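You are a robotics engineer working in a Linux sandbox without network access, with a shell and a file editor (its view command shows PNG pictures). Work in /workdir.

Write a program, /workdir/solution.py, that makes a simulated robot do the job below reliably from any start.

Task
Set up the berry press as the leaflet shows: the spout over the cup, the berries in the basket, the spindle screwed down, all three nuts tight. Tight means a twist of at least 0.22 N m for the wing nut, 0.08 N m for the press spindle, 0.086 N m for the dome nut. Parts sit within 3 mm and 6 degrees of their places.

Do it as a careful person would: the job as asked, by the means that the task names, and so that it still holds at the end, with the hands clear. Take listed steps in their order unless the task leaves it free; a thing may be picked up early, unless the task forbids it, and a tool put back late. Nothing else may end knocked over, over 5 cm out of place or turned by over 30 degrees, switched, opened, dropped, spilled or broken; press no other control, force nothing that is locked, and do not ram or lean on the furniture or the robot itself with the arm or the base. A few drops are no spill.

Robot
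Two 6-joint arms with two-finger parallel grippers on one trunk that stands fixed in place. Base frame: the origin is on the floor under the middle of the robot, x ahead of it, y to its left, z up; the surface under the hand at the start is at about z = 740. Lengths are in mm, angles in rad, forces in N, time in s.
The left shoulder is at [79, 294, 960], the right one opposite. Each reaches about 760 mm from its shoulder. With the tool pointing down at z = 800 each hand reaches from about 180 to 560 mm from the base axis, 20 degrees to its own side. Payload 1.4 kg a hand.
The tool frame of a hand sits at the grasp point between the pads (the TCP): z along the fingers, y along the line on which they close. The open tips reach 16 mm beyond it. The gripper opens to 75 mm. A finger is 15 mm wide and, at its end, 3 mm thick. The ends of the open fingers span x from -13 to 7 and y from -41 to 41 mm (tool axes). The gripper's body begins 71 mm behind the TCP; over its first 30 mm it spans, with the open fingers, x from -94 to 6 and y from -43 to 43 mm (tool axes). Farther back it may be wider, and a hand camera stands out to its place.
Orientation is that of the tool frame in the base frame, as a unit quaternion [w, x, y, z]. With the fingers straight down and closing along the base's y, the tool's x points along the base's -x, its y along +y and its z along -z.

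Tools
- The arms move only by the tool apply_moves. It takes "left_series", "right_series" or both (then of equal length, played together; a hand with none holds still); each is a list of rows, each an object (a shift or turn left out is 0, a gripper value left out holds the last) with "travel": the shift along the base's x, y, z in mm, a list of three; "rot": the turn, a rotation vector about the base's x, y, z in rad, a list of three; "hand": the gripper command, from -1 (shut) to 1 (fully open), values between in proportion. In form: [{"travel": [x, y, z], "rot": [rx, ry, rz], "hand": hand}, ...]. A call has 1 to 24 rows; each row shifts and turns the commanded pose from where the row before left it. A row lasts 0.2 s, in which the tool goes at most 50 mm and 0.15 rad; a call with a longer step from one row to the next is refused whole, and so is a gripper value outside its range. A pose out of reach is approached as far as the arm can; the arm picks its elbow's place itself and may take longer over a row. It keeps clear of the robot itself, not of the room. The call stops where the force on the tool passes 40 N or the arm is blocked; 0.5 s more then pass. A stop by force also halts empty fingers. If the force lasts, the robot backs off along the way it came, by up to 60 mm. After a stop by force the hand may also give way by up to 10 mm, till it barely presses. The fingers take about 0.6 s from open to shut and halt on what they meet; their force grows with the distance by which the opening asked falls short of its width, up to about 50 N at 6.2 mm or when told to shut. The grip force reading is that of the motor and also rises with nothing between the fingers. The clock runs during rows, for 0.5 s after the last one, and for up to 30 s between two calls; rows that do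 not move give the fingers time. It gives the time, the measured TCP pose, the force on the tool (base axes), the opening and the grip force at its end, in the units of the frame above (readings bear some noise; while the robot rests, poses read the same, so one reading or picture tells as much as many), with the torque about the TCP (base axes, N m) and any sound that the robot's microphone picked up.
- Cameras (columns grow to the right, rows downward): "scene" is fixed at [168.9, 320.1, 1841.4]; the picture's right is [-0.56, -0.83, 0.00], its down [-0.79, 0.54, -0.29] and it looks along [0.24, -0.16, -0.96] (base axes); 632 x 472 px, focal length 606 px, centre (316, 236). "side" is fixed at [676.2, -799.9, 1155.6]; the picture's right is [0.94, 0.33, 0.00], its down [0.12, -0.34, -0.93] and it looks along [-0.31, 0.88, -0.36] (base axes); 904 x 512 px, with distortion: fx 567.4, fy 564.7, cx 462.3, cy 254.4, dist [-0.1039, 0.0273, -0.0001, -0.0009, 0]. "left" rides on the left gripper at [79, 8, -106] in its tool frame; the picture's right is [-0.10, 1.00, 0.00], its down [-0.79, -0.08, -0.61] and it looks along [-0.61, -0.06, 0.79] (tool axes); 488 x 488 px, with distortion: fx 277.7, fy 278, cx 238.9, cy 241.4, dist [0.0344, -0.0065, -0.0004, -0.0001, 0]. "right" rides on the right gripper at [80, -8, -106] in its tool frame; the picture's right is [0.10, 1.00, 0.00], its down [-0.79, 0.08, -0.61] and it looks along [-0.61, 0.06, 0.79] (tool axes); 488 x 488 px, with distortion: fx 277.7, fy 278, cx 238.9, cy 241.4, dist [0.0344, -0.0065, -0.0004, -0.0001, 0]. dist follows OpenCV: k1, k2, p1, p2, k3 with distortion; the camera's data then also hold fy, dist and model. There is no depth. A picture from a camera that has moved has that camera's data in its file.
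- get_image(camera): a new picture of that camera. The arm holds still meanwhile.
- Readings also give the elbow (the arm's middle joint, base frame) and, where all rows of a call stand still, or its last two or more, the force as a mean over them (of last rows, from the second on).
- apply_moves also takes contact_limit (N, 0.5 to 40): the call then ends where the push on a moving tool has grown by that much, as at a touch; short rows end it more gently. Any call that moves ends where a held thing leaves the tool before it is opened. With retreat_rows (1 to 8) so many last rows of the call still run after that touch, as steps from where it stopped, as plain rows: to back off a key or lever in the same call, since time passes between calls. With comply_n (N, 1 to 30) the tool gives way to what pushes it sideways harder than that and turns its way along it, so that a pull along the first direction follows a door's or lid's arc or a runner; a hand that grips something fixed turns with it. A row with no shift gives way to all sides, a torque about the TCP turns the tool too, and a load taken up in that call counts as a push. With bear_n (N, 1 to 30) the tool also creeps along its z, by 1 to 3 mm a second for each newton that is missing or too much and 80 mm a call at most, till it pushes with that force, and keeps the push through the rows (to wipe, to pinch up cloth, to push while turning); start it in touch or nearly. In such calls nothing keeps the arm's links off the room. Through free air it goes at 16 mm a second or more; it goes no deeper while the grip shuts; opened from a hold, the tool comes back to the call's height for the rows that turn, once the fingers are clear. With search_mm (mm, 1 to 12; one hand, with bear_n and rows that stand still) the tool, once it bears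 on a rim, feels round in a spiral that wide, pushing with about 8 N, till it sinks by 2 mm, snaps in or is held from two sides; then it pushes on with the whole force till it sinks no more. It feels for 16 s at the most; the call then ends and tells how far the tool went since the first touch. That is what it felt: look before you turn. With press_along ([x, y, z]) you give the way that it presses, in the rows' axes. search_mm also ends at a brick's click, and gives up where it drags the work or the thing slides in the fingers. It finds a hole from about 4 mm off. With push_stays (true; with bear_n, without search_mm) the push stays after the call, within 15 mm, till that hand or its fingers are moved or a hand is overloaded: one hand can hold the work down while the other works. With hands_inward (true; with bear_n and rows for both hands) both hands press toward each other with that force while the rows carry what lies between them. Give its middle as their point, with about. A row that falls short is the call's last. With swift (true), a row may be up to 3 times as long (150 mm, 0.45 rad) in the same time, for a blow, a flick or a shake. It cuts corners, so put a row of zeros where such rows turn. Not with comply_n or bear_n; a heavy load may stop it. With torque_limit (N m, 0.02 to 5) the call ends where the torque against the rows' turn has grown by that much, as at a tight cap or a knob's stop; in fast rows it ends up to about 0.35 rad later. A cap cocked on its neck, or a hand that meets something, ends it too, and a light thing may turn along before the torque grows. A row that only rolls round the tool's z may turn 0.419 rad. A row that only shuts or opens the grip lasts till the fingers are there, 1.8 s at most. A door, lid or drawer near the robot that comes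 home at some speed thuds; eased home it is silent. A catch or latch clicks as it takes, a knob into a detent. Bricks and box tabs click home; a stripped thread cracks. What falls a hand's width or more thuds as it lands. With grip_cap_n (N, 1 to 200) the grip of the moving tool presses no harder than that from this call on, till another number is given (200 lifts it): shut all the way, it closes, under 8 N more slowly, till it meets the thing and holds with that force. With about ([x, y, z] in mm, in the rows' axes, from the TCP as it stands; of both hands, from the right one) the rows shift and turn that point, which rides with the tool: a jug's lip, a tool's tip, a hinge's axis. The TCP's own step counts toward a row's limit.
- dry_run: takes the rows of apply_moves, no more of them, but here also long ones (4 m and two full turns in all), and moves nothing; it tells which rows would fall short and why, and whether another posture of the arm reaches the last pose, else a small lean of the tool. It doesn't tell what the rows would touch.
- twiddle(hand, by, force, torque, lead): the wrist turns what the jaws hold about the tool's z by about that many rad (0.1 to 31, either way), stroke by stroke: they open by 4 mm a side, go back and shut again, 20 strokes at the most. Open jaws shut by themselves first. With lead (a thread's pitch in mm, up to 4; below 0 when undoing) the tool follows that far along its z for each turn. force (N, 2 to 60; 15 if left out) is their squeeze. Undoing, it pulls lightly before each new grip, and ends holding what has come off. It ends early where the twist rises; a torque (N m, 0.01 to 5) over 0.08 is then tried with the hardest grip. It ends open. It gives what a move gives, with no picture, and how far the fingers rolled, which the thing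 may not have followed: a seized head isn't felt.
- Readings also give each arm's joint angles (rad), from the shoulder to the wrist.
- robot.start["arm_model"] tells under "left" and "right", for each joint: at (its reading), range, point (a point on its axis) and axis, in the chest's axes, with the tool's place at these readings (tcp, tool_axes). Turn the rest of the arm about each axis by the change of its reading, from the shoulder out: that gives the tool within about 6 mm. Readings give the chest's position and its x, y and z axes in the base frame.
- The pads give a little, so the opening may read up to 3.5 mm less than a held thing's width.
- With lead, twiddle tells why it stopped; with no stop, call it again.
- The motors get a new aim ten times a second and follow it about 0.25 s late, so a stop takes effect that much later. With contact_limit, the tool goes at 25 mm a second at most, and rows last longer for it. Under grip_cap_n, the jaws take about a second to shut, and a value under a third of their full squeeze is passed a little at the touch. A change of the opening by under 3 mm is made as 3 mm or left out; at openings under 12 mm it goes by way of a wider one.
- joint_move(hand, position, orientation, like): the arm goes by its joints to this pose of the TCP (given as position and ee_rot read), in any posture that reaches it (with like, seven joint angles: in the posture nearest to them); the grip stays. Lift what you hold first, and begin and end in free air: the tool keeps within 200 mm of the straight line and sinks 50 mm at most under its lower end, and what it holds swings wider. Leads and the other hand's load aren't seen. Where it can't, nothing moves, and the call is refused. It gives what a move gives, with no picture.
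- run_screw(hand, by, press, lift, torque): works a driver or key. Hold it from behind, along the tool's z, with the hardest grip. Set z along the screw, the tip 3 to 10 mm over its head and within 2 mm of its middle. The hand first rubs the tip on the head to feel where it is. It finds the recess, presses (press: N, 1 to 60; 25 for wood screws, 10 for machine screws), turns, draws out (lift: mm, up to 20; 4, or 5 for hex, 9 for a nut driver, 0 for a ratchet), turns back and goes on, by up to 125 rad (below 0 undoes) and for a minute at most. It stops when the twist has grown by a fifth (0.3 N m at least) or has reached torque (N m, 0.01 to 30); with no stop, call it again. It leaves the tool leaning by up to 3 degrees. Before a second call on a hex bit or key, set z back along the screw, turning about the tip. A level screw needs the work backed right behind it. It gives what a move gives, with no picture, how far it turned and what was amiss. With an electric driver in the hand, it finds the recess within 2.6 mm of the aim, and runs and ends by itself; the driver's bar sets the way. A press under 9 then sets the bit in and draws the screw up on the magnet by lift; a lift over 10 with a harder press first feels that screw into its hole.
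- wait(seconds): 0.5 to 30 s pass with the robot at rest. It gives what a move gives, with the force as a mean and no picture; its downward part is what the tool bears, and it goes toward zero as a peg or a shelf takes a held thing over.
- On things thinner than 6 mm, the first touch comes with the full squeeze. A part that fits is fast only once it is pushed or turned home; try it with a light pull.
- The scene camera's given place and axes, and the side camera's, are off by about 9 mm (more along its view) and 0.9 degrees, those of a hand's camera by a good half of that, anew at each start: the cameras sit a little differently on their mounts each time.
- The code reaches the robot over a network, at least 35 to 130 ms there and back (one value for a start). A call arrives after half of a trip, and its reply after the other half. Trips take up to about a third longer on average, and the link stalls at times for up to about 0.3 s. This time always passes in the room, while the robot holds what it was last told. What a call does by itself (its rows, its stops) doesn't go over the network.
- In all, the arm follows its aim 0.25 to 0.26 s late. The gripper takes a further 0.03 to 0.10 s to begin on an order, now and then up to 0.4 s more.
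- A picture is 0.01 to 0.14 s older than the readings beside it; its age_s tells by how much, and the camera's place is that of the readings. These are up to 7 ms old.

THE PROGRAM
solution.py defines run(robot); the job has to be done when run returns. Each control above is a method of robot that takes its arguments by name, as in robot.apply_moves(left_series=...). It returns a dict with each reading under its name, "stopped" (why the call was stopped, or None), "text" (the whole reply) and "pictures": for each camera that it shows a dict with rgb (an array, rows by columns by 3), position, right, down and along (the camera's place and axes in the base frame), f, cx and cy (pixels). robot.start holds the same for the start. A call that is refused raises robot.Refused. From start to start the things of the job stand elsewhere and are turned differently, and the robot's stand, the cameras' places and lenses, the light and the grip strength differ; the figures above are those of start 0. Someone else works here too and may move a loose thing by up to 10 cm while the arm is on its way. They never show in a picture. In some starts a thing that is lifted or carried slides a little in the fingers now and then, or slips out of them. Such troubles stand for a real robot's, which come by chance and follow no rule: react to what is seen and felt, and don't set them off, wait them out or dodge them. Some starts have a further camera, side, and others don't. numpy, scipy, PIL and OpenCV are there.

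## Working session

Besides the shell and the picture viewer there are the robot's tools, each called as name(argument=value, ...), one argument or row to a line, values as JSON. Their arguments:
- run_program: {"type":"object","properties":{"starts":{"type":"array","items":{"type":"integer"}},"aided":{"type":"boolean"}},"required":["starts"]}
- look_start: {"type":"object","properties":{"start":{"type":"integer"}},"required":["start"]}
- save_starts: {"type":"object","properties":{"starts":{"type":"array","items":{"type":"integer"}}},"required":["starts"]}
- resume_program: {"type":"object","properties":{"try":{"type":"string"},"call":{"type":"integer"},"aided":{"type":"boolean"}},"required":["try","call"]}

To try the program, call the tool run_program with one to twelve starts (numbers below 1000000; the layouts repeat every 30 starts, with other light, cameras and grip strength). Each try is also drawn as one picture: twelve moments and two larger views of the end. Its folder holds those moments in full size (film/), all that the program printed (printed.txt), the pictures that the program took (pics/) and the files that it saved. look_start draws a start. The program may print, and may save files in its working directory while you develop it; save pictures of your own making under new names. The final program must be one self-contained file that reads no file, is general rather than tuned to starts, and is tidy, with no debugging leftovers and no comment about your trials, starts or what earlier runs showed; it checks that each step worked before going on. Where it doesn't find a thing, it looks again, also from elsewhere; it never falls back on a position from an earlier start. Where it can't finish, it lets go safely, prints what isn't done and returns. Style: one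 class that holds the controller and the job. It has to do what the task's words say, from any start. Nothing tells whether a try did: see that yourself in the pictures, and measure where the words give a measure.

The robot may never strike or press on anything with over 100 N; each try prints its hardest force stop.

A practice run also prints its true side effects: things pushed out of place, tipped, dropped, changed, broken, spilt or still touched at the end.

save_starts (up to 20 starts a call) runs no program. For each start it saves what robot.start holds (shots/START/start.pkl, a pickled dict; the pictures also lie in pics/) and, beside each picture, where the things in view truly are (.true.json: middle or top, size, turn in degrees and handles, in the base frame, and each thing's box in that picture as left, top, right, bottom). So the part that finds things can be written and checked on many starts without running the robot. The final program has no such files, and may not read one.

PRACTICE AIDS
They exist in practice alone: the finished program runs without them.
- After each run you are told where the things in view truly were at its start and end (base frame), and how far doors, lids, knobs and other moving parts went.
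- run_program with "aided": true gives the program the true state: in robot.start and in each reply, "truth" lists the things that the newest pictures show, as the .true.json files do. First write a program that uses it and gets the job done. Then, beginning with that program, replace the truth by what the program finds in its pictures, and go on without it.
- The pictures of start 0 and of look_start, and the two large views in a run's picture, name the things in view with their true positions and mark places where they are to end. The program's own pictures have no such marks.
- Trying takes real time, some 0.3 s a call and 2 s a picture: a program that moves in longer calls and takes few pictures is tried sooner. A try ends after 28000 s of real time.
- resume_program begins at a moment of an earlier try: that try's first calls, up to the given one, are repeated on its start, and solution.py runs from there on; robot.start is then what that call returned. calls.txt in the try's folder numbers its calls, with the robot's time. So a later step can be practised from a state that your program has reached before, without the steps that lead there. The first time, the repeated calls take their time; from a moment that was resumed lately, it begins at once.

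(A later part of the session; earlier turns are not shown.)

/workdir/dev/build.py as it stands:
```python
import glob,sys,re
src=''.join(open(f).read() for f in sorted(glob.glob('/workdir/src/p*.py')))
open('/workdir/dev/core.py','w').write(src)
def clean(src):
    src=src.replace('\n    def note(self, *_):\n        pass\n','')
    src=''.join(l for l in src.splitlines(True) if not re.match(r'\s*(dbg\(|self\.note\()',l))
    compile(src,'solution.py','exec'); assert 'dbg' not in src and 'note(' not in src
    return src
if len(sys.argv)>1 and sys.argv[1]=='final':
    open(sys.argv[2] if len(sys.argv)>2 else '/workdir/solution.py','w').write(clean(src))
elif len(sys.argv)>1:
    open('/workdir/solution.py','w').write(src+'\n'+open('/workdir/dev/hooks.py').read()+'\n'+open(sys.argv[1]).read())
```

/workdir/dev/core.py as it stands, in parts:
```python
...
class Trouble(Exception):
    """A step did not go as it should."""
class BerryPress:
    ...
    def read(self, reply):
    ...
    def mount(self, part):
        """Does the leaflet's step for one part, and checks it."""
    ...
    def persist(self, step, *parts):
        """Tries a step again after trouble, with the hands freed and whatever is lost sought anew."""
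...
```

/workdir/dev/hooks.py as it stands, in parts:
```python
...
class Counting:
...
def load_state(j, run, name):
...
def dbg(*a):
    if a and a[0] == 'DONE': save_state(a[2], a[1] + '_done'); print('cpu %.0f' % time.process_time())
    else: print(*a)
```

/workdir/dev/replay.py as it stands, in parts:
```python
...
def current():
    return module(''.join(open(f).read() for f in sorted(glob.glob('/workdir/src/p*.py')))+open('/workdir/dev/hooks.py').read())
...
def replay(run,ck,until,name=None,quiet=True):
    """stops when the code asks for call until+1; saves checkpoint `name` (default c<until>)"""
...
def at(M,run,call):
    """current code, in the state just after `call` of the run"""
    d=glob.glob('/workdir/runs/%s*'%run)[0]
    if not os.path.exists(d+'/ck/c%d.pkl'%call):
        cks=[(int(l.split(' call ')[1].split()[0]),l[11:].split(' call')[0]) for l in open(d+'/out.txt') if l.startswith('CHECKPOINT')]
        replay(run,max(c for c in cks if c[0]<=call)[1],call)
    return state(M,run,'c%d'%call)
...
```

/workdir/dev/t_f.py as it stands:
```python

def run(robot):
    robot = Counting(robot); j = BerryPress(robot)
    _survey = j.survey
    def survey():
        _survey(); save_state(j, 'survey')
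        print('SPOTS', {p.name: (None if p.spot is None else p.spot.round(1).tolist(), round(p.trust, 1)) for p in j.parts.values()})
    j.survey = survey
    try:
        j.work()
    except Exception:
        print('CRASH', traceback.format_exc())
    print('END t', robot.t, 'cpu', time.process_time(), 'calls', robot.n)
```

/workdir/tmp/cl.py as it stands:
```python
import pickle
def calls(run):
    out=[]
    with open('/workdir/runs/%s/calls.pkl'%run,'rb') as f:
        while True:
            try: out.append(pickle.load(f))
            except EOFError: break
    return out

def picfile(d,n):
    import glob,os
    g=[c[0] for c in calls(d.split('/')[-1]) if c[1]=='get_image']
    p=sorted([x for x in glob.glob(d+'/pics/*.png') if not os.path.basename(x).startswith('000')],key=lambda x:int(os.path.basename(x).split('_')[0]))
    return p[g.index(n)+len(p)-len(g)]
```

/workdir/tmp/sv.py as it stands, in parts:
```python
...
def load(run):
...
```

```bash
cd /workdir && sed -n '140,156p' runs/052_start155/calls.txt | cut -c1-200; ls runs/052_start155/ck; cat > tmp/t103.py <<'EOF'
exec(open('/workdir/dev/replay.py').read())
M=current(); j=at(M,'052_start155',147)
print({p.name:(p.trust,p.spot,p.seat is not None) for p in j.parts.values()}, [a.load for a in j.arms])
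EOF
python3 tmp/t103.py
```

```text
140 310.2 s get_image
141 313.0 s apply_moves
142 314.8 s apply_moves
143 316.2 s apply_moves
144 318.0 s apply_moves
145 318.8 s joint_move
146 319.9 s apply_moves
147 320.7 s joint_move
148 321.6 s apply_moves
149 322.8 s apply_moves
150 324.4 s apply_moves
151 325.2 s joint_move
152 326.1 s apply_moves
153 327.7 s apply_moves
154 329.6 s apply_moves
155 332.9 s apply_moves
156 333.0 s get_image
cup_done.pkl
disc_done.pkl
pan_done.pkl
survey.pkl
{'frame': (np.float64(40.70520431420208), array([442.74, 122.75,   0.24]), False), 'holder': (np.float64(15.442730181095556), array([ 392.41, -113.87,    0.  ]), False), 'leaflet': (6.0, array([680.03, 333.39,  -1.58]), False), 'cup': (3.5, None, True), 'pan': (3.5, None, True), 'disc': (3.5, None, True), 'basket': (np.float64(7.559272082821187), None, False), 'berries': (np.float64(8.726320329386514), array([404.98, 511.29,  -0.  ]), False), 'plate': (np.float64(13.862131661360692), array([ 212.75, -265.75,   -0.  ]), False), 'yoke': (np.float64(12.508193724875813), array([ 636.12, -208.47,    0.34]), False), 'wing 1': (np.float64(7.880323115997897), array([611.83, -73.72,   1.23]), False), 'wing 2': (np.float64(8.656272964774148), array([ 292.54, -402.08,    1.2 ]), False), 'spindle': (np.float64(20.328871315128783), array([204.76, -18.99,  -1.93]), False), 'handle': (np.float64(14.272229169731945), array([ 279.72, -160.51,    0.4 ]), False), 'dome': (np.float64(11.49121018396383), array([ 376.07, -279.35,    0.  ]), False)} [<m.Part object at 0x7f771ce856e0>, None]
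```

```bash
cd /workdir && cat > dev/t_x.py <<'EOF'

def run(robot):
    robot = Counting(robot)
    globals()['find_table'] = lambda v: (0, 0, 0)
    robot.start = dict(robot.start); robot.start['pictures'] = pickle.load(open('/workdir/shots/5/start.pkl', 'rb'))['pictures']
    j = BerryPress(robot); load_state(j, '052_start155', 'c147'); j.read(robot.start)
    first = [1]
    def step(part):
        if first: first.pop(); raise Trouble('slipped')
        j.mount(part)
    try:
        j.persist(step, j.parts['basket']); print('BASKET DONE')
        for n in ('berries', 'plate'): j.persist(j.mount, j.parts[n]); dbg('DONE', n, j)
        j.persist(j.withdraw)
    except Exception:
        print('CRASH', traceback.format_exc())
EOF
python3 dev/build.py dev/t_x.py
```

```text
(no output)
```

resume_program(
  try="052_start155",
  call=147,
  aided=true,
)

```text
start 155: the program ran to its end; ended at 595 s after 136 calls; force stops 0; side effects: none; picture: runs/053_start155/film.png
truly, at the start (base frame, mm): berry press frame middle [396.0, 73.0, 830.0], turned 22.0 degrees; enamel juice cup middle [252.0, 350.0, 757.0], turned -45.0 degrees; spouted juice pan middle [386.0, 298.0, 750.0], turned -99.0 degrees; grooved drain disc middle [209.0, 75.0, 745.0], turned -50.0 degrees; perforated press basket middle [449.0, 420.0, 774.0], turned 164.0 degrees; muslin berry parcel middle [398.0, 511.0, 761.0], turned -61.0 degrees; pressing plate middle [218.0, -265.0, 756.0], turned -132.0 degrees; press yoke middle [642.0, -202.0, 750.0], turned 20.0 degrees; cross handle middle [284.0, -158.0, 745.0], turned 113.0 degrees; wing nut middle [616.0, -68.0, 750.0], turned 72.0 degrees; wing nut middle [301.0, -400.0, 750.0], turned 69.0 degrees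; press spindle middle [208.0, -16.0, 751.0], turned 133.0 degrees; dome nut middle [381.0, -276.0, 750.0], turned 105.0 degrees; spindle holder middle [395.0, -110.0, 753.0], turned -90.0 degrees
truly, at the end (base frame, mm): berry press frame middle [448.0, 92.0, 830.0], turned 14.0 degrees; enamel juice cup middle [461.0, 35.0, 769.0], turned 159.0 degrees; spouted juice pan middle [443.0, 110.0, 802.0], turned 15.0 degrees; grooved drain disc middle [439.0, 126.0, 801.0], turned 177.0 degrees; perforated press basket middle [439.0, 125.0, 830.0], turned -166.0 degrees; muslin berry parcel middle [438.0, 127.0, 827.0], turned -122.0 degrees; pressing plate middle [439.0, 125.0, 864.0], turned -62.0 degrees; press yoke middle [642.0, -202.0, 750.0], turned 20.0 degrees; cross handle middle [284.0, -158.0, 745.0], turned 113.0 degrees; wing nut middle [616.0, -68.0, 750.0], turned 72.0 degrees; wing nut middle [301.0, -400.0, 750.0], turned 69.0 degrees; press spindle middle [208.0, -16.0, 751.0], turned 133.0 degrees; dome nut middle [381.0, -276.0, 750.0], turned 105.0 degrees
```

```bash
cd /workdir && grep -v "find \|   see" runs/053_start155/out.txt | cut -c1-220 | head -120
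```

```text
Trouble: slipped
LOST basket [453.61 420.39 808.7 ]
LOOK left [360.93 575.4  949.46] 342.9 {'basket': np.float64(0.0)}
LOOK left [484.95 458.73 949.46] 347.3 {'basket': np.float64(0.0)}
LOOK left [ 370.27  488.95 1089.46] 350.9 {'basket': np.float64(0.0)}
LOOK left [ 194.55  559.05 1089.46] 354.3 {'basket': np.float64(0.0)}
LOOK left [ 175.01  376.22 1055.94] 358.8 {'basket': np.float64(0.0)}
LOOK left [194.55 559.05 879.46] 363.4 {'basket': np.float64(0.0)}
LOOK left [  46.58  434.13 1055.94] 368.8 {'basket': np.float64(0.0)}
LOOK left [ 317.71  308.5  1120.94] 375.3 {'basket': np.float64(0.0)}
LOOK left [381.02 398.73 949.46] 381.5 {'basket': np.float64(0.0)}
LOOK right [ 156.63 -383.99 1024.47] 388.6 {'basket': np.float64(0.0)}
LOOK left [240.9  173.87 949.46] 401.0 {'basket': np.float64(0.2)}
LOOK left [ 415.51  248.6  1007.59] 406.0 {'basket': np.float64(0.2)}
LOOK left [234.73 355.62 879.46] 410.8 {'basket': np.float64(0.2)}
LOOK left [ 164.45  163.87 1120.94] 417.0 {'basket': np.float64(0.2)}
Trouble: the basket is not found
LOOK left [ 375.    350.04 1027.58] 443.6 {'basket': np.float64(1.5)}
PLAN basket left last lean 46 -44 [0.06 0.69 1.8  0.63 0.81 1.65] 443.6
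   pinpoint [(2.9, array([5.22, 3.87, 0.01])), (1.9, array([5.19, 3.83, 0.01])), (-4.0, array([22.98, 15.77, -1.42]))]
   land [ 2.68 -0.27  0.95]
   land [1.36 0.15 0.27]
   at grasp [-1.36 -0.15 -0.27 -0.15  0.76  0.01]
   gap 59.2 [-1.36 -0.05 -0.06 -0.16  0.64 -0.14] [1.  0.4 0.4]
   vantage 307 307 [0. 0. 0.]
   line up [-0.34 -1.04  1.74 -0.78 -0.19 -0.01]
   pecked [-0.14  0.05  3.74]
   work in 0 0 [-0.61  0.14 -0.16  0.86  0.56  0.21] entry 9.2 [0.5 0.9 0. ]
   centre [-0.04 -1.34]
   askew 0.54 0.55 [ 0.03 -0.09  0.13 -0.08 -0.05  0.  ]
   SEAT basket [  -0.23   -2.25    1.54    0.38    0.   -104.87]
BASKET DONE
PLAN berries left last lean 15 15 [ 0.43  0.54  1.5   0.86  1.54 -0.09] 473.6
   pinpoint [(6.7, array([-0.46,  1.18,  0.  ])), (4.6, array([-0.4 ,  1.09,  0.  ]))]
   land [0.05 0.59 0.19]
   at grasp [-0.05 -0.59 -0.19 -0.25  0.11 -0.23]
   gap 47.2 [ 0.14 -0.7   0.03 -0.11  0.04 -0.21] [-0.5  0.2  0.2]
   vantage 392 392 [0. 0. 0.]
   line up [-3.64  1.33 -0.81 -0.29 -0.18 -0.06]
   pecked [-0.94  0.01 48.58]
   work in 0 0 [-0.45  0.21 40.93  0.15  0.1   0.05] entry 58 [ 1.5 -1.   0.4]
   colour 212 [0.45 0.45]
   SEAT berries [  0.     0.     0.     0.     0.   -75.01]
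CHECKPOINT berries_done call 232 t 497.6
cpu 55
PLAN plate right last lean -25 -25 [0.69 1.04 0.81 1.07 1.22 1.99] 497.6
   pinpoint [(6.1, array([-3.23,  0.88,  0.  ])), (3.9, array([-3.16,  0.9 ,  0.  ]))]
   touch [-0.36 -0.06  2.65]
   at grasp [-1.87  0.01  0.    0.14  1.06  0.07]
   gap 20.8 [-2.68  0.13  1.4   0.05  1.31  0.21] [0.1 0.8 0.6]
   vantage 424 424 [0. 0. 0.]
   !! call 240 apply_moves stopped: stopped in row 7 (right hand): the held thing left the tool; the commanded pose is now the measured one
Trouble: the right arm was stopped: stopped in row 7 (right hand): the held thing left the tool; the commanded pose is now the measured one
LOST plate [ 239.16 -263.97  831.44]
LOOK right [ 285.34 -284.94 1038.44] 538.8 {'plate': np.float64(1.4)}
PLAN plate left last lean 35 35 [ 0.41  0.29  2.01  0.25  1.5  -0.08] 538.8
   pinpoint [(5.1, array([ 3.24, -6.39,  0.  ])), (3.0, array([ 3.28, -6.46,  0.  ]))]
   touch [0.05 1.48 1.39]
   at grasp [-0.45 -1.3  -0.27 -0.03 -0.16  0.05]
   gap 20.8 [ 0.04 -1.99  0.73 -0.29 -0.05  0.1 ] [ 0.3  0.5 -0.6]
   vantage 320 320 [0. 0. 0.]
   line up [-2.34  1.83  1.94  0.13 -0.01 -0.08]
   pecked [-0.82 -0.42 10.53]
   sink 1.187454468003466 [0.  0.  1.4]
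   work in 0 0 [-2.49 -1.45  1.19  0.93  1.46 -0.08] entry 16.5 [0.  0.  1.4]
   centre [1.88 0.18]
   askew 0.44 0.45 [ 0.09 -0.08 -0.06  0.15 -0.03  0.  ]
   SEAT plate [ 0.43 -0.43  1.12  0.2   0.   45.39]
CHECKPOINT plate_done call 276 t 583.7
cpu 67
```

```bash
cd /workdir && python3 dev/build.py dev/t_f.py && rm -rf tmp/src_ctx16a && cp -r src tmp/src_ctx16a
```

```text
(no output)
```

run_program(
  starts=[165,166,167,168,169,170,171,172,173,176,177,178],
)

```text
start 165: the program ran to its end; ended at 1202 s after 605 calls; force stops 0; side effects: none; picture: runs/054_start165/film.png
truly, at the start (base frame, mm): berry press frame middle [390.0, 112.0, 830.0], turned -179.0 degrees; enamel juice cup middle [331.0, 476.0, 757.0], turned 46.0 degrees; spouted juice pan middle [580.0, 214.0, 750.0], turned 88.0 degrees; grooved drain disc middle [601.0, 387.0, 745.0], turned 30.0 degrees; perforated press basket middle [382.0, 383.0, 774.0], turned -15.0 degrees; muslin berry parcel middle [577.0, 528.0, 761.0], turned -77.0 degrees; pressing plate middle [489.0, -327.0, 756.0], turned 177.0 degrees; press yoke middle [712.0, -33.0, 750.0], turned -107.0 degrees; cross handle middle [554.0, -182.0, 745.0], turned 172.0 degrees; wing nut middle [558.0, 67.0, 750.0], turned 84.0 degrees; wing nut middle [351.0, -114.0, 750.0], turned -124.0 degrees; press spindle middle [348.0, -235.0, 751.0], turned 126.0 degrees; dome nut middle [635.0, -108.0, 750.0], turned -90.0 degrees; spindle holder middle [495.0, -60.0, 753.0], turned -90.0 degrees
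truly, at the end (base frame, mm): berry press frame middle [378.0, 163.0, 830.0], turned -149.0 degrees; enamel juice cup middle [346.0, 214.0, 769.0], turned -25.0 degrees; spouted juice pan middle [387.0, 148.0, 802.0], turned -149.0 degrees; grooved drain disc middle [395.0, 134.0, 801.0], turned -30.0 degrees; perforated press basket middle [395.0, 133.0, 830.0], turned -17.0 degrees; muslin berry parcel middle [392.0, 135.0, 827.0], turned -107.0 degrees; pressing plate middle [395.0, 133.0, 864.0], turned -112.0 degrees; press yoke middle [396.0, 134.0, 902.0], turned 31.0 degrees; cross handle middle [395.0, 134.0, 943.0], turned -154.0 degrees; wing nut middle [464.0, 175.0, 918.0], turned 164.0 degrees; wing nut middle [327.0, 93.0, 918.0], turned -126.0 degrees; press spindle middle [396.0, 134.0, 918.0], turned -104.0 degrees; dome nut middle [396.0, 134.0, 958.0], turned -122.0 degrees

start 166: the program ran to its end; ended at 1248 s after 605 calls; force stops 0; side effects: none; picture: runs/054_start166/film.png
truly, at the start (base frame, mm): berry press frame middle [477.0, 45.0, 830.0], turned 173.0 degrees; enamel juice cup middle [352.0, 197.0, 757.0], turned 100.0 degrees; spouted juice pan middle [487.0, 260.0, 750.0], turned -92.0 degrees; grooved drain disc middle [329.0, 370.0, 745.0], turned 76.0 degrees; perforated press basket middle [581.0, 389.0, 774.0], turned -8.0 degrees; muslin berry parcel middle [460.0, 413.0, 761.0], turned -98.0 degrees; pressing plate middle [449.0, -467.0, 756.0], turned -83.0 degrees; press yoke middle [636.0, -319.0, 750.0], turned -52.0 degrees; cross handle middle [485.0, -256.0, 745.0], turned -84.0 degrees; wing nut middle [595.0, -144.0, 750.0], turned 74.0 degrees; wing nut middle [301.0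, -84.0, 750.0], turned -57.0 degrees; press spindle middle [330.0, -318.0, 751.0], turned -152.0 degrees; dome nut middle [441.0, -334.0, 750.0], turned -178.0 degrees; spindle holder middle [495.0, -160.0, 753.0], turned -90.0 degrees
truly, at the end (base frame, mm): berry press frame middle [382.0, 146.0, 830.0], turned 127.0 degrees; enamel juice cup middle [431.0, 180.0, 769.0], turned -31.0 degrees; spouted juice pan middle [368.0, 135.0, 802.0], turned 123.0 degrees; grooved drain disc middle [354.0, 126.0, 801.0], turned -68.0 degrees; perforated press basket middle [354.0, 126.0, 830.0], turned -93.0 degrees; muslin berry parcel middle [355.0, 129.0, 827.0], turned 162.0 degrees; pressing plate middle [354.0, 126.0, 864.0], turned -63.0 degrees; press yoke middle [355.0, 126.0, 902.0], turned 127.0 degrees; cross handle middle [355.0, 126.0, 943.0], turned 35.0 degrees; wing nut middle [307.0, 190.0, 918.0], turned 62.0 degrees; wing nut middle [403.0, 62.0, 918.0], turned -41.0 degrees; press spindle middle [355.0, 126.0, 918.0], turned -127.0 degrees; dome nut middle [355.0, 126.0, 958.0], turned -139.0 degrees

start 167: the program ran to its end; ended at 1389 s after 707 calls; force stops 0; side effects: none; picture: runs/054_start167/film.png
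truly, at the start (base frame, mm): berry press frame middle [492.0, -21.0, 830.0], turned 9.0 degrees; enamel juice cup middle [382.0, 378.0, 757.0], turned 115.0 degrees; spouted juice pan middle [351.0, 215.0, 750.0], turned 130.0 degrees; grooved drain disc middle [301.0, 51.0, 745.0], turned 39.0 degrees; perforated press basket middle [529.0, 177.0, 774.0], turned 47.0 degrees; muslin berry parcel middle [474.0, 359.0, 761.0], turned -60.0 degrees; pressing plate middle [454.0, -314.0, 756.0], turned -47.0 degrees; press yoke middle [737.0, -178.0, 750.0], turned 47.0 degrees; cross handle middle [428.0, -491.0, 745.0], turned -49.0 degrees; wing nut middle [663.0, -24.0, 750.0], turned -151.0 degrees; wing nut middle [299.0, -210.0, 750.0], turned -134.0 degrees; press spindle middle [382.0, -210.0, 751.0], turned -146.0 degrees; dome nut middle [277.0, -419.0, 750.0], turned 56.0 degrees; spindle holder middle [495.0, -210.0, 753.0], turned -90.0 degrees
truly, at the end (base frame, mm): berry press frame middle [357.0, 106.0, 830.0], turned -27.0 degrees; enamel juice cup middle [332.0, 53.0, 769.0], turned 12.0 degrees; spouted juice pan middle [365.0, 121.0, 802.0], turned -26.0 degrees; grooved drain disc middle [372.0, 135.0, 801.0], turned 1.0 degrees; perforated press basket middle [372.0, 136.0, 830.0], turned 33.0 degrees; muslin berry parcel middle [370.0, 139.0, 827.0], turned -133.0 degrees; pressing plate middle [372.0, 136.0, 864.0], turned -47.0 degrees; press yoke middle [373.0, 136.0, 902.0], turned -26.0 degrees; cross handle middle [373.0, 136.0, 943.0], turned -28.0 degrees; wing nut middle [301.0, 172.0, 918.0], turned -120.0 degrees; wing nut middle [444.0, 101.0, 918.0], turned -31.0 degrees; press spindle middle [373.0, 136.0, 918.0],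 turned -69.0 degrees; dome nut middle [373.0, 136.0, 958.0], turned 147.0 degrees

start 168: the program ran to its end; ended at 1317 s after 688 calls; force stops 0; side effects: none; picture: runs/054_start168/film.png
truly, at the start (base frame, mm): berry press frame middle [492.0, 102.0, 830.0], turned 0.0 degrees; enamel juice cup middle [281.0, 198.0, 757.0], turned 152.0 degrees; spouted juice pan middle [513.0, 322.0, 750.0], turned 64.0 degrees; grooved drain disc middle [373.0, 358.0, 745.0], turned -34.0 degrees; perforated press basket middle [535.0, 514.0, 774.0], turned 87.0 degrees; muslin berry parcel middle [428.0, 472.0, 761.0], turned -109.0 degrees; pressing plate middle [344.0, -53.0, 756.0], turned -96.0 degrees; press yoke middle [628.0, -233.0, 750.0], turned 159.0 degrees; cross handle middle [394.0, -387.0, 745.0], turned -157.0 degrees; wing nut middle [515.0, -36.0, 750.0], turned -25.0 degrees; wing nut middle [525.0, -330.0, 750.0], turned -157.0 degrees; press spindle middle [647.0, 79.0, 751.0], turned 163.0 degrees; dome nut middle [606.0, -119.0, 750.0], turned 130.0 degrees; spindle holder middle [495.0, -110.0, 753.0], turned -90.0 degrees
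truly, at the end (base frame, mm): berry press frame middle [392.0, 281.0, 830.0], turned -24.0 degrees; enamel juice cup middle [369.0, 226.0, 769.0], turned 85.0 degrees; spouted juice pan middle [400.0, 296.0, 802.0], turned -24.0 degrees; grooved drain disc middle [407.0, 310.0, 801.0], turned -146.0 degrees; perforated press basket middle [407.0, 310.0, 830.0], turned 13.0 degrees; muslin berry parcel middle [407.0, 311.0, 827.0], turned -178.0 degrees; pressing plate middle [407.0, 310.0, 864.0], turned -92.0 degrees; press yoke middle [405.0, 312.0, 902.0], turned -23.0 degrees; cross handle middle [405.0, 311.0, 943.0], turned -25.0 degrees; wing nut middle [479.0, 279.0, 918.0], turned -15.0 degrees; wing nut middle [332.0, 344.0, 918.0], turned 3.0 degrees; press spindle middle [405.0, 312.0, 918.0], turned -97.0 degrees; dome nut middle [405.0, 312.0, 958.0], turned 107.0 degrees

start 169: the program ran to its end; ended at 1204 s after 586 calls; force stops 0; side effects: none; picture: runs/054_start169/film.png
truly, at the start (base frame, mm): berry press frame middle [367.0, 86.0, 830.0], turned 13.0 degrees; enamel juice cup middle [547.0, 44.0, 757.0], turned -101.0 degrees; spouted juice pan middle [477.0, 295.0, 750.0], turned 88.0 degrees; grooved drain disc middle [319.0, 467.0, 745.0], turned 178.0 degrees; perforated press basket middle [475.0, 401.0, 774.0], turned -8.0 degrees; muslin berry parcel middle [342.0, 368.0, 761.0], turned -124.0 degrees; pressing plate middle [288.0, -191.0, 756.0], turned 13.0 degrees; press yoke middle [672.0, -55.0, 750.0], turned 18.0 degrees; cross handle middle [479.0, -374.0, 745.0], turned -36.0 degrees; wing nut middle [614.0, -336.0, 750.0], turned -12.0 degrees; wing nut middle [242.0, -72.0, 750.0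], turned -83.0 degrees; press spindle middle [276.0, -301.0, 751.0], turned 176.0 degrees; dome nut middle [378.0, -249.0, 750.0], turned -67.0 degrees; spindle holder middle [445.0, -110.0, 753.0], turned -90.0 degrees
truly, at the end (base frame, mm): berry press frame middle [367.0, 86.0, 830.0], turned 13.0 degrees; enamel juice cup middle [379.0, 29.0, 769.0], turned -161.0 degrees; spouted juice pan middle [363.0, 104.0, 802.0], turned 12.0 degrees; grooved drain disc middle [360.0, 121.0, 801.0], turned 90.0 degrees; perforated press basket middle [359.0, 121.0, 830.0], turned -23.0 degrees; muslin berry parcel middle [358.0, 122.0, 827.0], turned -169.0 degrees; pressing plate middle [359.0, 120.0, 864.0], turned 45.0 degrees; press yoke middle [360.0, 119.0, 902.0], turned 13.0 degrees; cross handle middle [359.0, 119.0, 943.0], turned 10.0 degrees; wing nut middle [438.0, 137.0, 918.0], turned 39.0 degrees; wing nut middle [282.0, 102.0, 918.0], turned -52.0 degrees; press spindle middle [360.0, 119.0, 918.0], turned -122.0 degrees; dome nut middle [360.0, 119.0, 958.0], turned -26.0 degrees

start 170: the program ran to its end; ended at 1316 s after 687 calls; force stops 0; side effects: none; picture: runs/054_start170/film.png
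truly, at the start (base frame, mm): berry press frame middle [455.0, 30.0, 830.0], turned -91.0 degrees; enamel juice cup middle [304.0, 80.0, 757.0], turned 17.0 degrees; spouted juice pan middle [441.0, 232.0, 750.0], turned -98.0 degrees; grooved drain disc middle [286.0, 297.0, 745.0], turned -57.0 degrees; perforated press basket middle [298.0, 443.0, 774.0], turned -143.0 degrees; muslin berry parcel middle [412.0, 402.0, 761.0], turned -121.0 degrees; pressing plate middle [296.0, -351.0, 756.0], turned -35.0 degrees; press yoke middle [720.0, -257.0, 750.0], turned -107.0 degrees; cross handle middle [545.0, -259.0, 745.0], turned -7.0 degrees; wing nut middle [239.0, -192.0, 750.0], turned -151.0 degrees; wing nut middle [349.0, -120.0, 750.0], turned 107.0 degrees; press spindle middle [618.0, -40.0, 752.0], turned 48.0 degrees; dome nut middle [492.0, -475.0, 750.0], turned 77.0 degrees; spindle holder middle [445.0, -160.0, 753.0], turned -90.0 degrees
truly, at the end (base frame, mm): berry press frame middle [380.0, 218.0, 830.0], turned -59.0 degrees; enamel juice cup middle [329.0, 186.0, 769.0], turned 94.0 degrees; spouted juice pan middle [395.0, 226.0, 802.0], turned -60.0 degrees; grooved drain disc middle [409.0, 234.0, 801.0], turned 16.0 degrees; perforated press basket middle [410.0, 233.0, 830.0], turned -162.0 degrees; muslin berry parcel middle [408.0, 236.0, 827.0], turned -149.0 degrees; pressing plate middle [410.0, 232.0, 864.0], turned -21.0 degrees; press yoke middle [409.0, 236.0, 902.0], turned -59.0 degrees; cross handle middle [409.0, 236.0, 943.0], turned 29.0 degrees; wing nut middle [368.0, 304.0, 918.0], turned -93.0 degrees; wing nut middle [450.0, 167.0, 918.0], turned 160.0 degrees; press spindle middle [409.0, 236.0, 918.0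], turned -179.0 degrees; dome nut middle [409.0, 236.0, 958.0], turned 124.0 degrees

start 171: the program ran to its end; ended at 1478 s after 758 calls; force stops 0; side effects: none; picture: runs/054_start171/film.png
truly, at the start (base frame, mm): berry press frame middle [474.0, 144.0, 830.0], turned 2.0 degrees; enamel juice cup middle [364.0, 296.0, 757.0], turned -90.0 degrees; spouted juice pan middle [588.0, 421.0, 750.0], turned -92.0 degrees; grooved drain disc middle [543.0, 296.0, 745.0], turned -112.0 degrees; perforated press basket middle [359.0, 453.0, 774.0], turned 155.0 degrees; muslin berry parcel middle [566.0, 520.0, 761.0], turned -73.0 degrees; pressing plate middle [350.0, -238.0, 756.0], turned 111.0 degrees; press yoke middle [356.0, -74.0, 750.0], turned 106.0 degrees; cross handle middle [627.0, -238.0, 745.0], turned 30.0 degrees; wing nut middle [674.0, -115.0, 750.0], turned 78.0 degrees; wing nut middle [470.0, -363.0, 750.0], turned -89.0 degrees; press spindle middle [637.0, 153.0, 751.0], turned 166.0 degrees; dome nut middle [511.0, -217.0, 750.0], turned 42.0 degrees; spindle holder middle [495.0, -60.0, 753.0], turned -90.0 degrees
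truly, at the end (base frame, mm): berry press frame middle [421.0, 150.0, 830.0], turned 4.0 degrees; enamel juice cup middle [427.0, 91.0, 769.0], turned -157.0 degrees; spouted juice pan middle [421.0, 168.0, 802.0], turned 3.0 degrees; grooved drain disc middle [420.0, 184.0, 801.0], turned 152.0 degrees; perforated press basket middle [419.0, 184.0, 830.0], turned 147.0 degrees; muslin berry parcel middle [416.0, 183.0, 827.0], turned -114.0 degrees; pressing plate middle [420.0, 184.0, 864.0], turned -158.0 degrees; press yoke middle [420.0, 183.0, 902.0], turned -176.0 degrees; cross handle middle [421.0, 184.0, 943.0], turned 93.0 degrees; wing nut middle [339.0, 179.0, 918.0], turned 147.0 degrees; wing nut middle [499.0, 189.0, 918.0], turned 43.0 degrees; press spindle middle [420.0, 183.0, 918.0], turned -131.0 degrees; dome nut middle [420.0, 183.0, 958.0], turned 53.0 degrees

start 172: the program ran to its end; ended at 1339 s after 698 calls; force stops 0; side effects: none; picture: runs/054_start172/film.png
truly, at the start (base frame, mm): berry press frame middle [617.0, -70.0, 830.0], turned -88.0 degrees; enamel juice cup middle [376.0, -58.0, 757.0], turned -147.0 degrees; spouted juice pan middle [419.0, 98.0, 750.0], turned -91.0 degrees; grooved drain disc middle [372.0, 215.0, 745.0], turned -110.0 degrees; perforated press basket middle [586.0, 161.0, 774.0], turned -3.0 degrees; muslin berry parcel middle [565.0, 334.0, 761.0], turned -116.0 degrees; pressing plate middle [446.0, -427.0, 756.0], turned -97.0 degrees; press yoke middle [727.0, -371.0, 750.0], turned 161.0 degrees; cross handle middle [555.0, -358.0, 745.0], turned 151.0 degrees; wing nut middle [481.0, -509.0, 750.0], turned -13.0 degrees; wing nut middle [463.0, -317.0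, 750.0], turned 6.0 degrees; press spindle middle [361.0, -384.0, 751.0], turned 65.0 degrees; dome nut middle [429.0, -202.0, 750.0], turned 90.0 degrees; spindle holder middle [545.0, -260.0, 753.0], turned -90.0 degrees
truly, at the end (base frame, mm): berry press frame middle [393.0, -200.0, 830.0], turned -148.0 degrees; enamel juice cup middle [363.0, -149.0, 769.0], turned 120.0 degrees; spouted juice pan middle [401.0, -215.0, 802.0], turned -146.0 degrees; grooved drain disc middle [409.0, -229.0, 801.0], turned 150.0 degrees; perforated press basket middle [409.0, -229.0, 830.0], turned -46.0 degrees; muslin berry parcel middle [407.0, -226.0, 827.0], turned -176.0 degrees; pressing plate middle [409.0, -229.0, 864.0], turned -66.0 degrees; press yoke middle [411.0, -229.0, 902.0], turned -148.0 degrees; cross handle middle [411.0, -229.0, 943.0], turned -149.0 degrees; wing nut middle [342.0, -271.0, 918.0], turned -1.0 degrees; wing nut middle [479.0, -187.0, 918.0], turned -78.0 degrees; press spindle middle [411.0, -229.0, 918.0], turned -72.0 degrees; dome nut middle [411.0, -229.0, 958.0], turned 30.0 degrees

start 173: the program ran to its end; ended at 443 s after 187 calls; force stops 0; side effects: none; picture: runs/054_start173/film.png
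truly, at the start (base frame, mm): berry press frame middle [489.0, 130.0, 830.0], turned 179.0 degrees; enamel juice cup middle [385.0, 462.0, 757.0], turned 32.0 degrees; spouted juice pan middle [562.0, 337.0, 750.0], turned 72.0 degrees; grooved drain disc middle [378.0, 307.0, 745.0], turned -81.0 degrees; perforated press basket middle [501.0, 543.0, 774.0], turned 21.0 degrees; muslin berry parcel middle [428.0, 388.0, 761.0], turned -99.0 degrees; pressing plate middle [376.0, -106.0, 756.0], turned 57.0 degrees; press yoke middle [608.0, -239.0, 750.0], turned 4.0 degrees; cross handle middle [431.0, -315.0, 745.0], turned -162.0 degrees; wing nut middle [621.0, -357.0, 750.0], turned 15.0 degrees; wing nut middle [522.0, -306.0, 750.0], turned 34.0 degrees; press spindle middle [649.0, -10.0, 751.0], turned -14.0 degrees; dome nut middle [376.0, -10.0, 750.0], turned 13.0 degrees; spindle holder middle [545.0, -110.0, 753.0], turned -90.0 degrees
truly, at the end (base frame, mm): berry press frame middle [489.0, 130.0, 830.0], turned 179.0 degrees; enamel juice cup middle [489.0, 188.0, 769.0], turned -91.0 degrees; spouted juice pan middle [488.0, 112.0, 802.0], turned 179.0 degrees; grooved drain disc middle [488.0, 96.0, 801.0], turned -157.0 degrees; perforated press basket middle [679.0, 216.0, 769.0], turned 4.0 degrees; muslin berry parcel middle [428.0, 388.0, 761.0], turned -99.0 degrees; pressing plate middle [376.0, -106.0, 756.0], turned 57.0 degrees; press yoke middle [608.0, -239.0, 750.0], turned 4.0 degrees; cross handle middle [431.0, -315.0, 745.0], turned -162.0 degrees; wing nut middle [621.0, -357.0, 750.0], turned 15.0 degrees; wing nut middle [522.0, -306.0, 750.0], turned 34.0 degrees; press spindle middle [649.0, -10.0, 751.0], turned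 -14.0 degrees; dome nut middle [376.0, -10.0, 750.0], turned 13.0 degrees

start 176: the program ran to its end; ended at 1218 s after 618 calls; force stops 0; side effects: none; picture: runs/054_start176/film.png
truly, at the start (base frame, mm): berry press frame middle [547.0, 159.0, 830.0], turned 91.0 degrees; enamel juice cup middle [302.0, 78.0, 757.0], turned -133.0 degrees; spouted juice pan middle [575.0, 572.0, 750.0], turned 168.0 degrees; grooved drain disc middle [381.0, 420.0, 745.0], turned -55.0 degrees; perforated press basket middle [489.0, 354.0, 774.0], turned 162.0 degrees; muslin berry parcel middle [444.0, 553.0, 761.0], turned -102.0 degrees; pressing plate middle [319.0, -79.0, 756.0], turned -100.0 degrees; press yoke middle [373.0, 70.0, 750.0], turned 89.0 degrees; cross handle middle [591.0, -126.0, 745.0], turned 7.0 degrees; wing nut middle [306.0, -147.0, 750.0], turned -111.0 degrees; wing nut middle [415.0, -123.0, 750.0], turned 33.0 degrees; press spindle middle [653.0, -216.0, 751.0], turned -43.0 degrees; dome nut middle [306.0, -16.0, 750.0], turned -19.0 degrees; spindle holder middle [495.0, -60.0, 753.0], turned -90.0 degrees
truly, at the end (base frame, mm): berry press frame middle [478.0, 264.0, 830.0], turned 105.0 degrees; enamel juice cup middle [536.0, 278.0, 769.0], turned -72.0 degrees; spouted juice pan middle [461.0, 259.0, 802.0], turned 105.0 degrees; grooved drain disc middle [446.0, 254.0, 801.0], turned -56.0 degrees; perforated press basket middle [447.0, 254.0, 830.0], turned 177.0 degrees; muslin berry parcel middle [448.0, 253.0, 827.0], turned -127.0 degrees; pressing plate middle [446.0, 253.0, 864.0], turned -11.0 degrees; press yoke middle [445.0, 254.0, 902.0], turned 105.0 degrees; cross handle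 middle [445.0, 255.0, 943.0], turned 14.0 degrees; wing nut middle [424.0, 333.0, 918.0], turned -4.0 degrees; wing nut middle [466.0, 178.0, 918.0], turned 40.0 degrees; press spindle middle [445.0, 254.0, 918.0], turned -179.0 degrees; dome nut middle [445.0, 254.0, 958.0], turned -27.0 degrees

start 177: the program ran to its end; ended at 1702 s after 669 calls; force stops 0; side effects: none; picture: runs/054_start177/film.png
truly, at the start (base frame, mm): berry press frame middle [388.0, 57.0, 830.0], turned -2.0 degrees; enamel juice cup middle [490.0, 563.0, 757.0], turned 15.0 degrees; spouted juice pan middle [454.0, 273.0, 750.0], turned -130.0 degrees; grooved drain disc middle [327.0, 515.0, 745.0], turned -152.0 degrees; perforated press basket middle [442.0, 409.0, 774.0], turned 70.0 degrees; muslin berry parcel middle [303.0, 332.0, 761.0], turned -108.0 degrees; pressing plate middle [404.0, -325.0, 756.0], turned -12.0 degrees; press yoke middle [612.0, -40.0, 750.0], turned 69.0 degrees; cross handle middle [314.0, -204.0, 745.0], turned 103.0 degrees; wing nut middle [232.0, 85.0, 750.0], turned 80.0 degrees; wing nut middle [223.0, 9.0, 750.0], turned 113.0 degrees; press spindle middle [274.0, -304.0, 751.0], turned -138.0 degrees; dome nut middle [498.0, -92.0, 750.0], turned -29.0 degrees; spindle holder middle [395.0, -110.0, 753.0], turned -90.0 degrees; leaflet middle [663.0, 314.0, 873.0], turned -90.0 degrees
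truly, at the end (base frame, mm): berry press frame middle [386.0, 78.0, 830.0], turned 9.0 degrees; enamel juice cup middle [394.0, 19.0, 769.0], turned -79.0 degrees; spouted juice pan middle [383.0, 96.0, 802.0], turned 10.0 degrees; grooved drain disc middle [380.0, 111.0, 801.0], turned 97.0 degrees; perforated press basket middle [380.0, 110.0, 830.0], turned -27.0 degrees; muslin berry parcel middle [379.0, 113.0, 827.0], turned 172.0 degrees; pressing plate middle [380.0, 111.0, 864.0], turned 58.0 degrees; press yoke middle [382.0, 112.0, 902.0], turned 9.0 degrees; cross handle middle [314.0, -204.0, 745.0], turned 103.0 degrees; wing nut middle [571.0, 6.0, 748.0], turned 44.0 degrees; wing nut middle [302.0, 99.0, 918.0], turned 47.0 degrees; press spindle middle [274.0, -304.0, 751.0], turned -138.0 degrees; dome nut middle [498.0, -92.0, 750.0], turned -29.0 degrees

start 178: the program ran to its end; ended at 1638 s after 873 calls; force stops 0; side effects: none; picture: runs/054_start178/film.png
truly, at the start (base frame, mm): berry press frame middle [407.0, 27.0, 830.0], turned -72.0 degrees; enamel juice cup middle [235.0, 81.0, 757.0], turned -130.0 degrees; spouted juice pan middle [423.0, 237.0, 750.0], turned -78.0 degrees; grooved drain disc middle [518.0, 463.0, 745.0], turned -115.0 degrees; perforated press basket middle [274.0, 387.0, 774.0], turned 15.0 degrees; muslin berry parcel middle [380.0, 394.0, 761.0], turned -55.0 degrees; pressing plate middle [361.0, -286.0, 756.0], turned 172.0 degrees; press yoke middle [583.0, -175.0, 750.0], turned 164.0 degrees; cross handle middle [609.0, -298.0, 745.0], turned 126.0 degrees; wing nut middle [616.0, -15.0, 750.0], turned 49.0 degrees; wing nut middle [471.0, -394.0, 750.0],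 turned -13.0 degrees; press spindle middle [354.0, -389.0, 751.0], turned -103.0 degrees; dome nut middle [287.0, -358.0, 750.0], turned 76.0 degrees; spindle holder middle [445.0, -160.0, 753.0], turned -90.0 degrees
truly, at the end (base frame, mm): berry press frame middle [363.0, 16.0, 830.0], turned -98.0 degrees; enamel juice cup middle [303.0, 25.0, 769.0], turned 85.0 degrees; spouted juice pan middle [381.0, 13.0, 802.0], turned -98.0 degrees; grooved drain disc middle [396.0, 10.0, 801.0], turned -149.0 degrees; perforated press basket middle [396.0, 10.0, 830.0], turned -159.0 degrees; muslin berry parcel middle [396.0, 11.0, 827.0], turned -138.0 degrees; pressing plate middle [396.0, 10.0, 864.0], turned 149.0 degrees; press yoke middle [398.0, 12.0, 902.0], turned -98.0 degrees; cross handle middle [398.0, 13.0, 943.0], turned 171.0 degrees; wing nut middle [386.0, -68.0, 918.0], turned 33.0 degrees; wing nut middle [409.0, 91.0, 918.0], turned 48.0 degrees; press spindle middle [398.0, 12.0, 918.0], turned -140.0 degrees; dome nut middle [398.0, 12.0, 958.0], turned -6.0 degrees
```

```bash
cd /workdir; for d in runs/054_*; do echo "== $d"; grep -h "Trouble\|Not done\|set up\|CRASH\|could not\|END t" $d/out.txt | cut -c1-170; done
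```

```text
== runs/054_start165
The press is set up.
END t 1201.6 cpu 145.794513855 calls 605
== runs/054_start166
The press is set up.
END t 1247.5 cpu 152.771919928 calls 605
== runs/054_start167
Trouble: the right arm was stopped: stopped in row 4 (right hand): the held thing left the tool; the commanded pose is now the measured one
Trouble: the pan does not sit right
The press is set up.
END t 1388.7 cpu 175.662336563 calls 707
== runs/054_start168
Trouble: the cup is not where it was
The press is set up.
END t 1317.2 cpu 160.634702489 calls 688
== runs/054_start169
The press is set up.
END t 1203.7 cpu 138.902857708 calls 586
== runs/054_start170
Trouble: the pan does not sit right
The press is set up.
END t 1316.2 cpu 172.245203605 calls 687
== runs/054_start171
Trouble: the left arm was stopped: stopped in row 2 (left hand): the arm was blocked (hand on something outside); the commanded pose is now the measured one
Trouble: the left arm was stopped: stopped in row 4 (left hand): the held thing left the tool; the commanded pose is now the measured one
Trouble: the left arm was stopped: stopped in row 4 (left hand): the held thing left the tool; the commanded pose is now the measured one
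Trouble: the dome does not go in
The press is set up.
END t 1477.5 cpu 188.52055316 calls 758
== runs/054_start172
Trouble: the frame does not follow
Trouble: the handle is not where it was
The press is set up.
END t 1338.9 cpu 166.725439258 calls 698
== runs/054_start173
Trouble: the left arm was stopped: stopped in row 12 (left hand): the held thing left the tool; the commanded pose is now the measured one
Trouble: the basket is not found
Trouble: no hand can carry the basket
Trouble: no hand can carry the basket
Trouble: no hand can carry the basket
Trouble: no hand can carry the basket
Trouble: no hand can carry the basket
Trouble: no hand can carry the basket
Not done: basket, berries, plate, yoke, wing 1, wing 2, spindle, handle, dome (8 tries failed).
END t 442.9 cpu 159.219366387 calls 187
== runs/054_start176
The press is set up.
END t 1218.3 cpu 138.352178524 calls 618
== runs/054_start177
Trouble: the left arm was stopped: stopped in row 5 (left hand): the held thing left the tool; the commanded pose is now the measured one
Trouble: the right arm was stopped: stopped in row 5 (right hand): the held thing left the tool; the commanded pose is now the measured one
Trouble: the fingers missed the wing 1
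Trouble: the wing 2 is not where it was
Trouble: the wing 2 is not where it was
Trouble: the wing 2 is not where it was
Trouble: the wing 2 is not where it was
Trouble: the wing 2 is not where it was
Trouble: the wing 2 is not found
Trouble: the wing 2 is not where it was
Trouble: the wing 2 does not go in
Not done: wing 2, spindle, handle, dome (8 tries failed).
END t 1702.1 cpu 488.756067419 calls 669
== runs/054_start178
Trouble: the basket does not go in
Trouble: the basket does not go in
Trouble: the right arm was stopped: stopped in row 4 (right hand): the held thing left the tool; the commanded pose is now the measured one
The press is set up.
END t 1638.0 cpu 158.768570298 calls 873
```

```bash
cd /workdir && sed -n '/disc_done/,$p' runs/054_start173/out.txt | grep -v "   find [^b]\|find berries" | cut -c1-200 | head -70
```

```text
CHECKPOINT disc_done call 81 t 200.3
cpu 81
PLAN basket left last lean 15 15 [0.46 0.81 1.2  0.94 1.75 0.68] 200.3
   pinpoint [(4.9, array([-2.44,  0.5 ,  0.  ])), (2.9, array([-2.38,  0.27,  0.  ]))]
   see 0084 basket share 0.61 chi 0.5 [ 0.15 -0.56 -0.47  0.09  0.14 -0.2 ] 
   land [ 0.59 -0.35 -0.83]
   at grasp [-0.59  0.35  0.83  0.16  0.1  -0.  ]
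   gap 58.8 [-0.78  0.75  1.14 -0.07  0.02  0.11] [0.  1.2 0.1]
   vantage 226 226 [0. 0. 0.]
   !! call 88 apply_moves stopped: stopped in row 12 (left hand): the held thing left the tool; the commanded pose is now the measured one
   !! call 88 ['heard: thud']
Trouble: the left arm was stopped: stopped in row 12 (left hand): the held thing left the tool; the commanded pose is now the measured one
LOST basket [539.58 259.32 848.66]
   find basket 0.6 basket  [ 563.52 -121.45]
   find basket 0.2 None  [690.2  208.14]
LOOK right [ 476.25 -269.35  986.19] 240.1 {'basket': np.float64(0.6)}
   see 0101 frame share 0.83 chi 1.1 [-1.9  -0.06 -0.62  0.02  0.05  0.24] 
   see 0101 holder share 0.87 chi 2.1 [-0.26  3.19  0.36  0.14 -0.03 -0.09] 
   see 0101 berries share 0.80 chi 0.0 [ 0.55  0.15  0.24  0.02 -0.02 -0.02] 
   see 0101 yoke share 0.86 chi 2.8 [ 1.11  3.59  0.56  0.29 -0.1   0.27] 
   see 0101 dome share 0.74 chi 0.7 [-0.48  1.53  0.71  0.1   0.05 -0.02] 
   see 0101 spindle share 0.39 chi 0.4 [-1.53 -0.12 -0.92 -0.03  0.14 -0.13] 
   find basket 0.2 basket  [656.52 250.  ]
LOOK right [373.08 -43.94 986.19] 246.3 {'basket': np.float64(0.6)}
   see 0103 holder share 0.79 chi 2.4 [ 0.77  3.16  0.09  0.3  -0.12  0.05] 
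   see 0103 yoke share 0.91 chi 1.3 [ 1.2   1.86  0.35  0.21 -0.25 -0.03] 
   see 0103 wing 1 share 0.76 chi 1.2 [ 1.99  2.28 -0.35  0.15 -0.09  0.18] 
   see 0103 spindle share 0.43 chi 0.8 [-1.19  1.48 -0.78  0.03  0.11  0.13] 
LOOK right [ 274.29 -186.01  954.73] 252.6 {'basket': np.float64(0.6)}
   see 0105 frame share 0.75 chi 1.4 [-0.27  0.17  0.76  0.28  0.02 -0.03] 
   see 0105 holder share 0.90 chi 0.2 [ 0.66 -0.19  0.27  0.02 -0.08 -0.03] 
   see 0105 yoke share 0.83 chi 0.5 [ 0.34 -0.01  0.2   0.08 -0.05 -0.2 ] 
   see 0105 berries share 0.83 chi 1.7 [ 3.76  0.83  3.2   0.21 -0.23 -0.07] 
   see 0105 dome share 0.79 chi 0.6 [ 0.79  1.45  0.87  0.13 -0.11  0.01] 
   see 0105 plate share 0.77 chi 0.3 [0.18 1.02 0.22 0.04 0.03 0.08] 
   see 0105 spindle share 0.62 chi 0.9 [-1.55 -1.06 -2.01 -0.04  0.22 -0.28] 
   find basket 0.2 basket  [394.18 293.12]
LOOK left [ 448.12  176.47 1023.65] 266.5 {'basket': np.float64(0.6)}
   see 0109 holder share 0.88 chi 0.4 [ 0.09 -1.2   0.78 -0.1  -0.08 -0.01] 
   see 0109 handle share 0.68 chi 0.6 [-1.97 -1.14  0.79 -0.08  0.03 -0.13] 
   see 0109 yoke share 0.82 chi 0.8 [-0.71 -1.72  1.21 -0.12 -0.09 -0.18] 
   see 0109 wing 1 share 0.79 chi 0.7 [-1.66 -1.67  1.13 -0.11  0.01 -0.14] 
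   see 0109 wing 2 share 0.74 chi 0.1 [-0.6  -0.64  0.38 -0.04  0.01 -0.02] 
   see 0109 plate share 0.70 chi 0.1 [ 0.07  0.2   0.08 -0.05  0.02  0.01] 
   see 0109 spindle share 0.34 chi 1.1 [ 2.52  0.47  1.41 -0.   -0.23 -0.05] 
LOOK right [ 337.81 -388.36 1094.73] 279.2 {'basket': np.float64(0.6)}
   see 0113 frame share 0.71 chi 5.5 [-3.21 -2.32 -4.32 -0.36  0.21  0.22] 
   see 0113 holder share 0.91 chi 0.7 [-1.4  -0.86 -1.41 -0.09  0.17  0.01] 
   see 0113 berries share 0.82 chi 1.7 [-1.09 -2.2  -3.6  -0.24  0.07  0.02] 
   see 0113 yoke share 0.86 chi 0.3 [-0.37  0.66 -0.43  0.02  0.06  0.15] 
   see 0113 dome share 0.82 chi 0.6 [-0.97 -1.05 -0.98 -0.1   0.09  0.01] 
   see 0113 plate share 0.64 chi 0.5 [-1.1  -0.85 -0.79 -0.09  0.14 -0.03] 
   see 0113 spindle share 0.39 chi 0.1 [ 0.46 -0.79 -0.16 -0.06 -0.02 -0.02] 
   find basket 0.2 basket  [697.31 200.52]
LOOK right [ 254.82 -180.28 1126.19] 285.4 {'basket': np.float64(0.6)}
   see 0115 holder share 0.88 chi 0.3 [ 1.15 -0.63  0.51 -0.02 -0.12 -0.02] 
   see 0115 handle share 0.88 chi 0.7 [ 2.38  0.41  0.65  0.03 -0.18  0.01] 
   see 0115 yoke share 0.82 chi 0.4 [ 1.36 -0.59  1.04 -0.02 -0.16 -0.05] 
   see 0115 wing 2 share 0.77 chi 0.8 [ 2.2   1.19  0.82  0.09 -0.18  0.09] 
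   see 0115 wing 1 share 0.71 chi 0.3 [ 1.34  0.58  0.71  0.04 -0.11  0.02] 
   see 0115 spindle share 0.56 chi 0.7 [-1.82 -0.98 -1.96 -0.1   0.2  -0.05] 
LOOK right [ 128.15  -31.07 1094.73] 292.0 {'basket': np.float64(0.6)}
   see 0117 frame share 0.70 chi 1.5 [ 0.93  1.8   1.94  0.35 -0.03 -0.01] 
   see 0117 holder share 0.89 chi 0.7 [ 0.92  1.87  0.62  0.18 -0.1   0.01] 
   see 0117 berries share 0.84 chi 4.3 [ 4.97  2.26  5.29  0.41 -0.32 -0.18] 
   see 0117 yoke share 0.86 chi 0.4 [ 0.07  1.65 -0.45  0.14  0.01  0.06] 
   see 0117 dome share 0.74 chi 1.8 [ 2.14  2.32  1.49  0.24 -0.22 -0.03] 
   see 0117 spindle share 0.63 chi 0.7 [-1.5   0.6  -1.57  0.03  0.16 -0.04] 
LOOK left [ 101.24  424.36 1088.65] 303.1 {'basket': np.float64(0.6)}
   see 0120 frame share 0.68 chi 15.6 [-5.04  1.33 -6.68  0.62  0.25 -0.31] 
```

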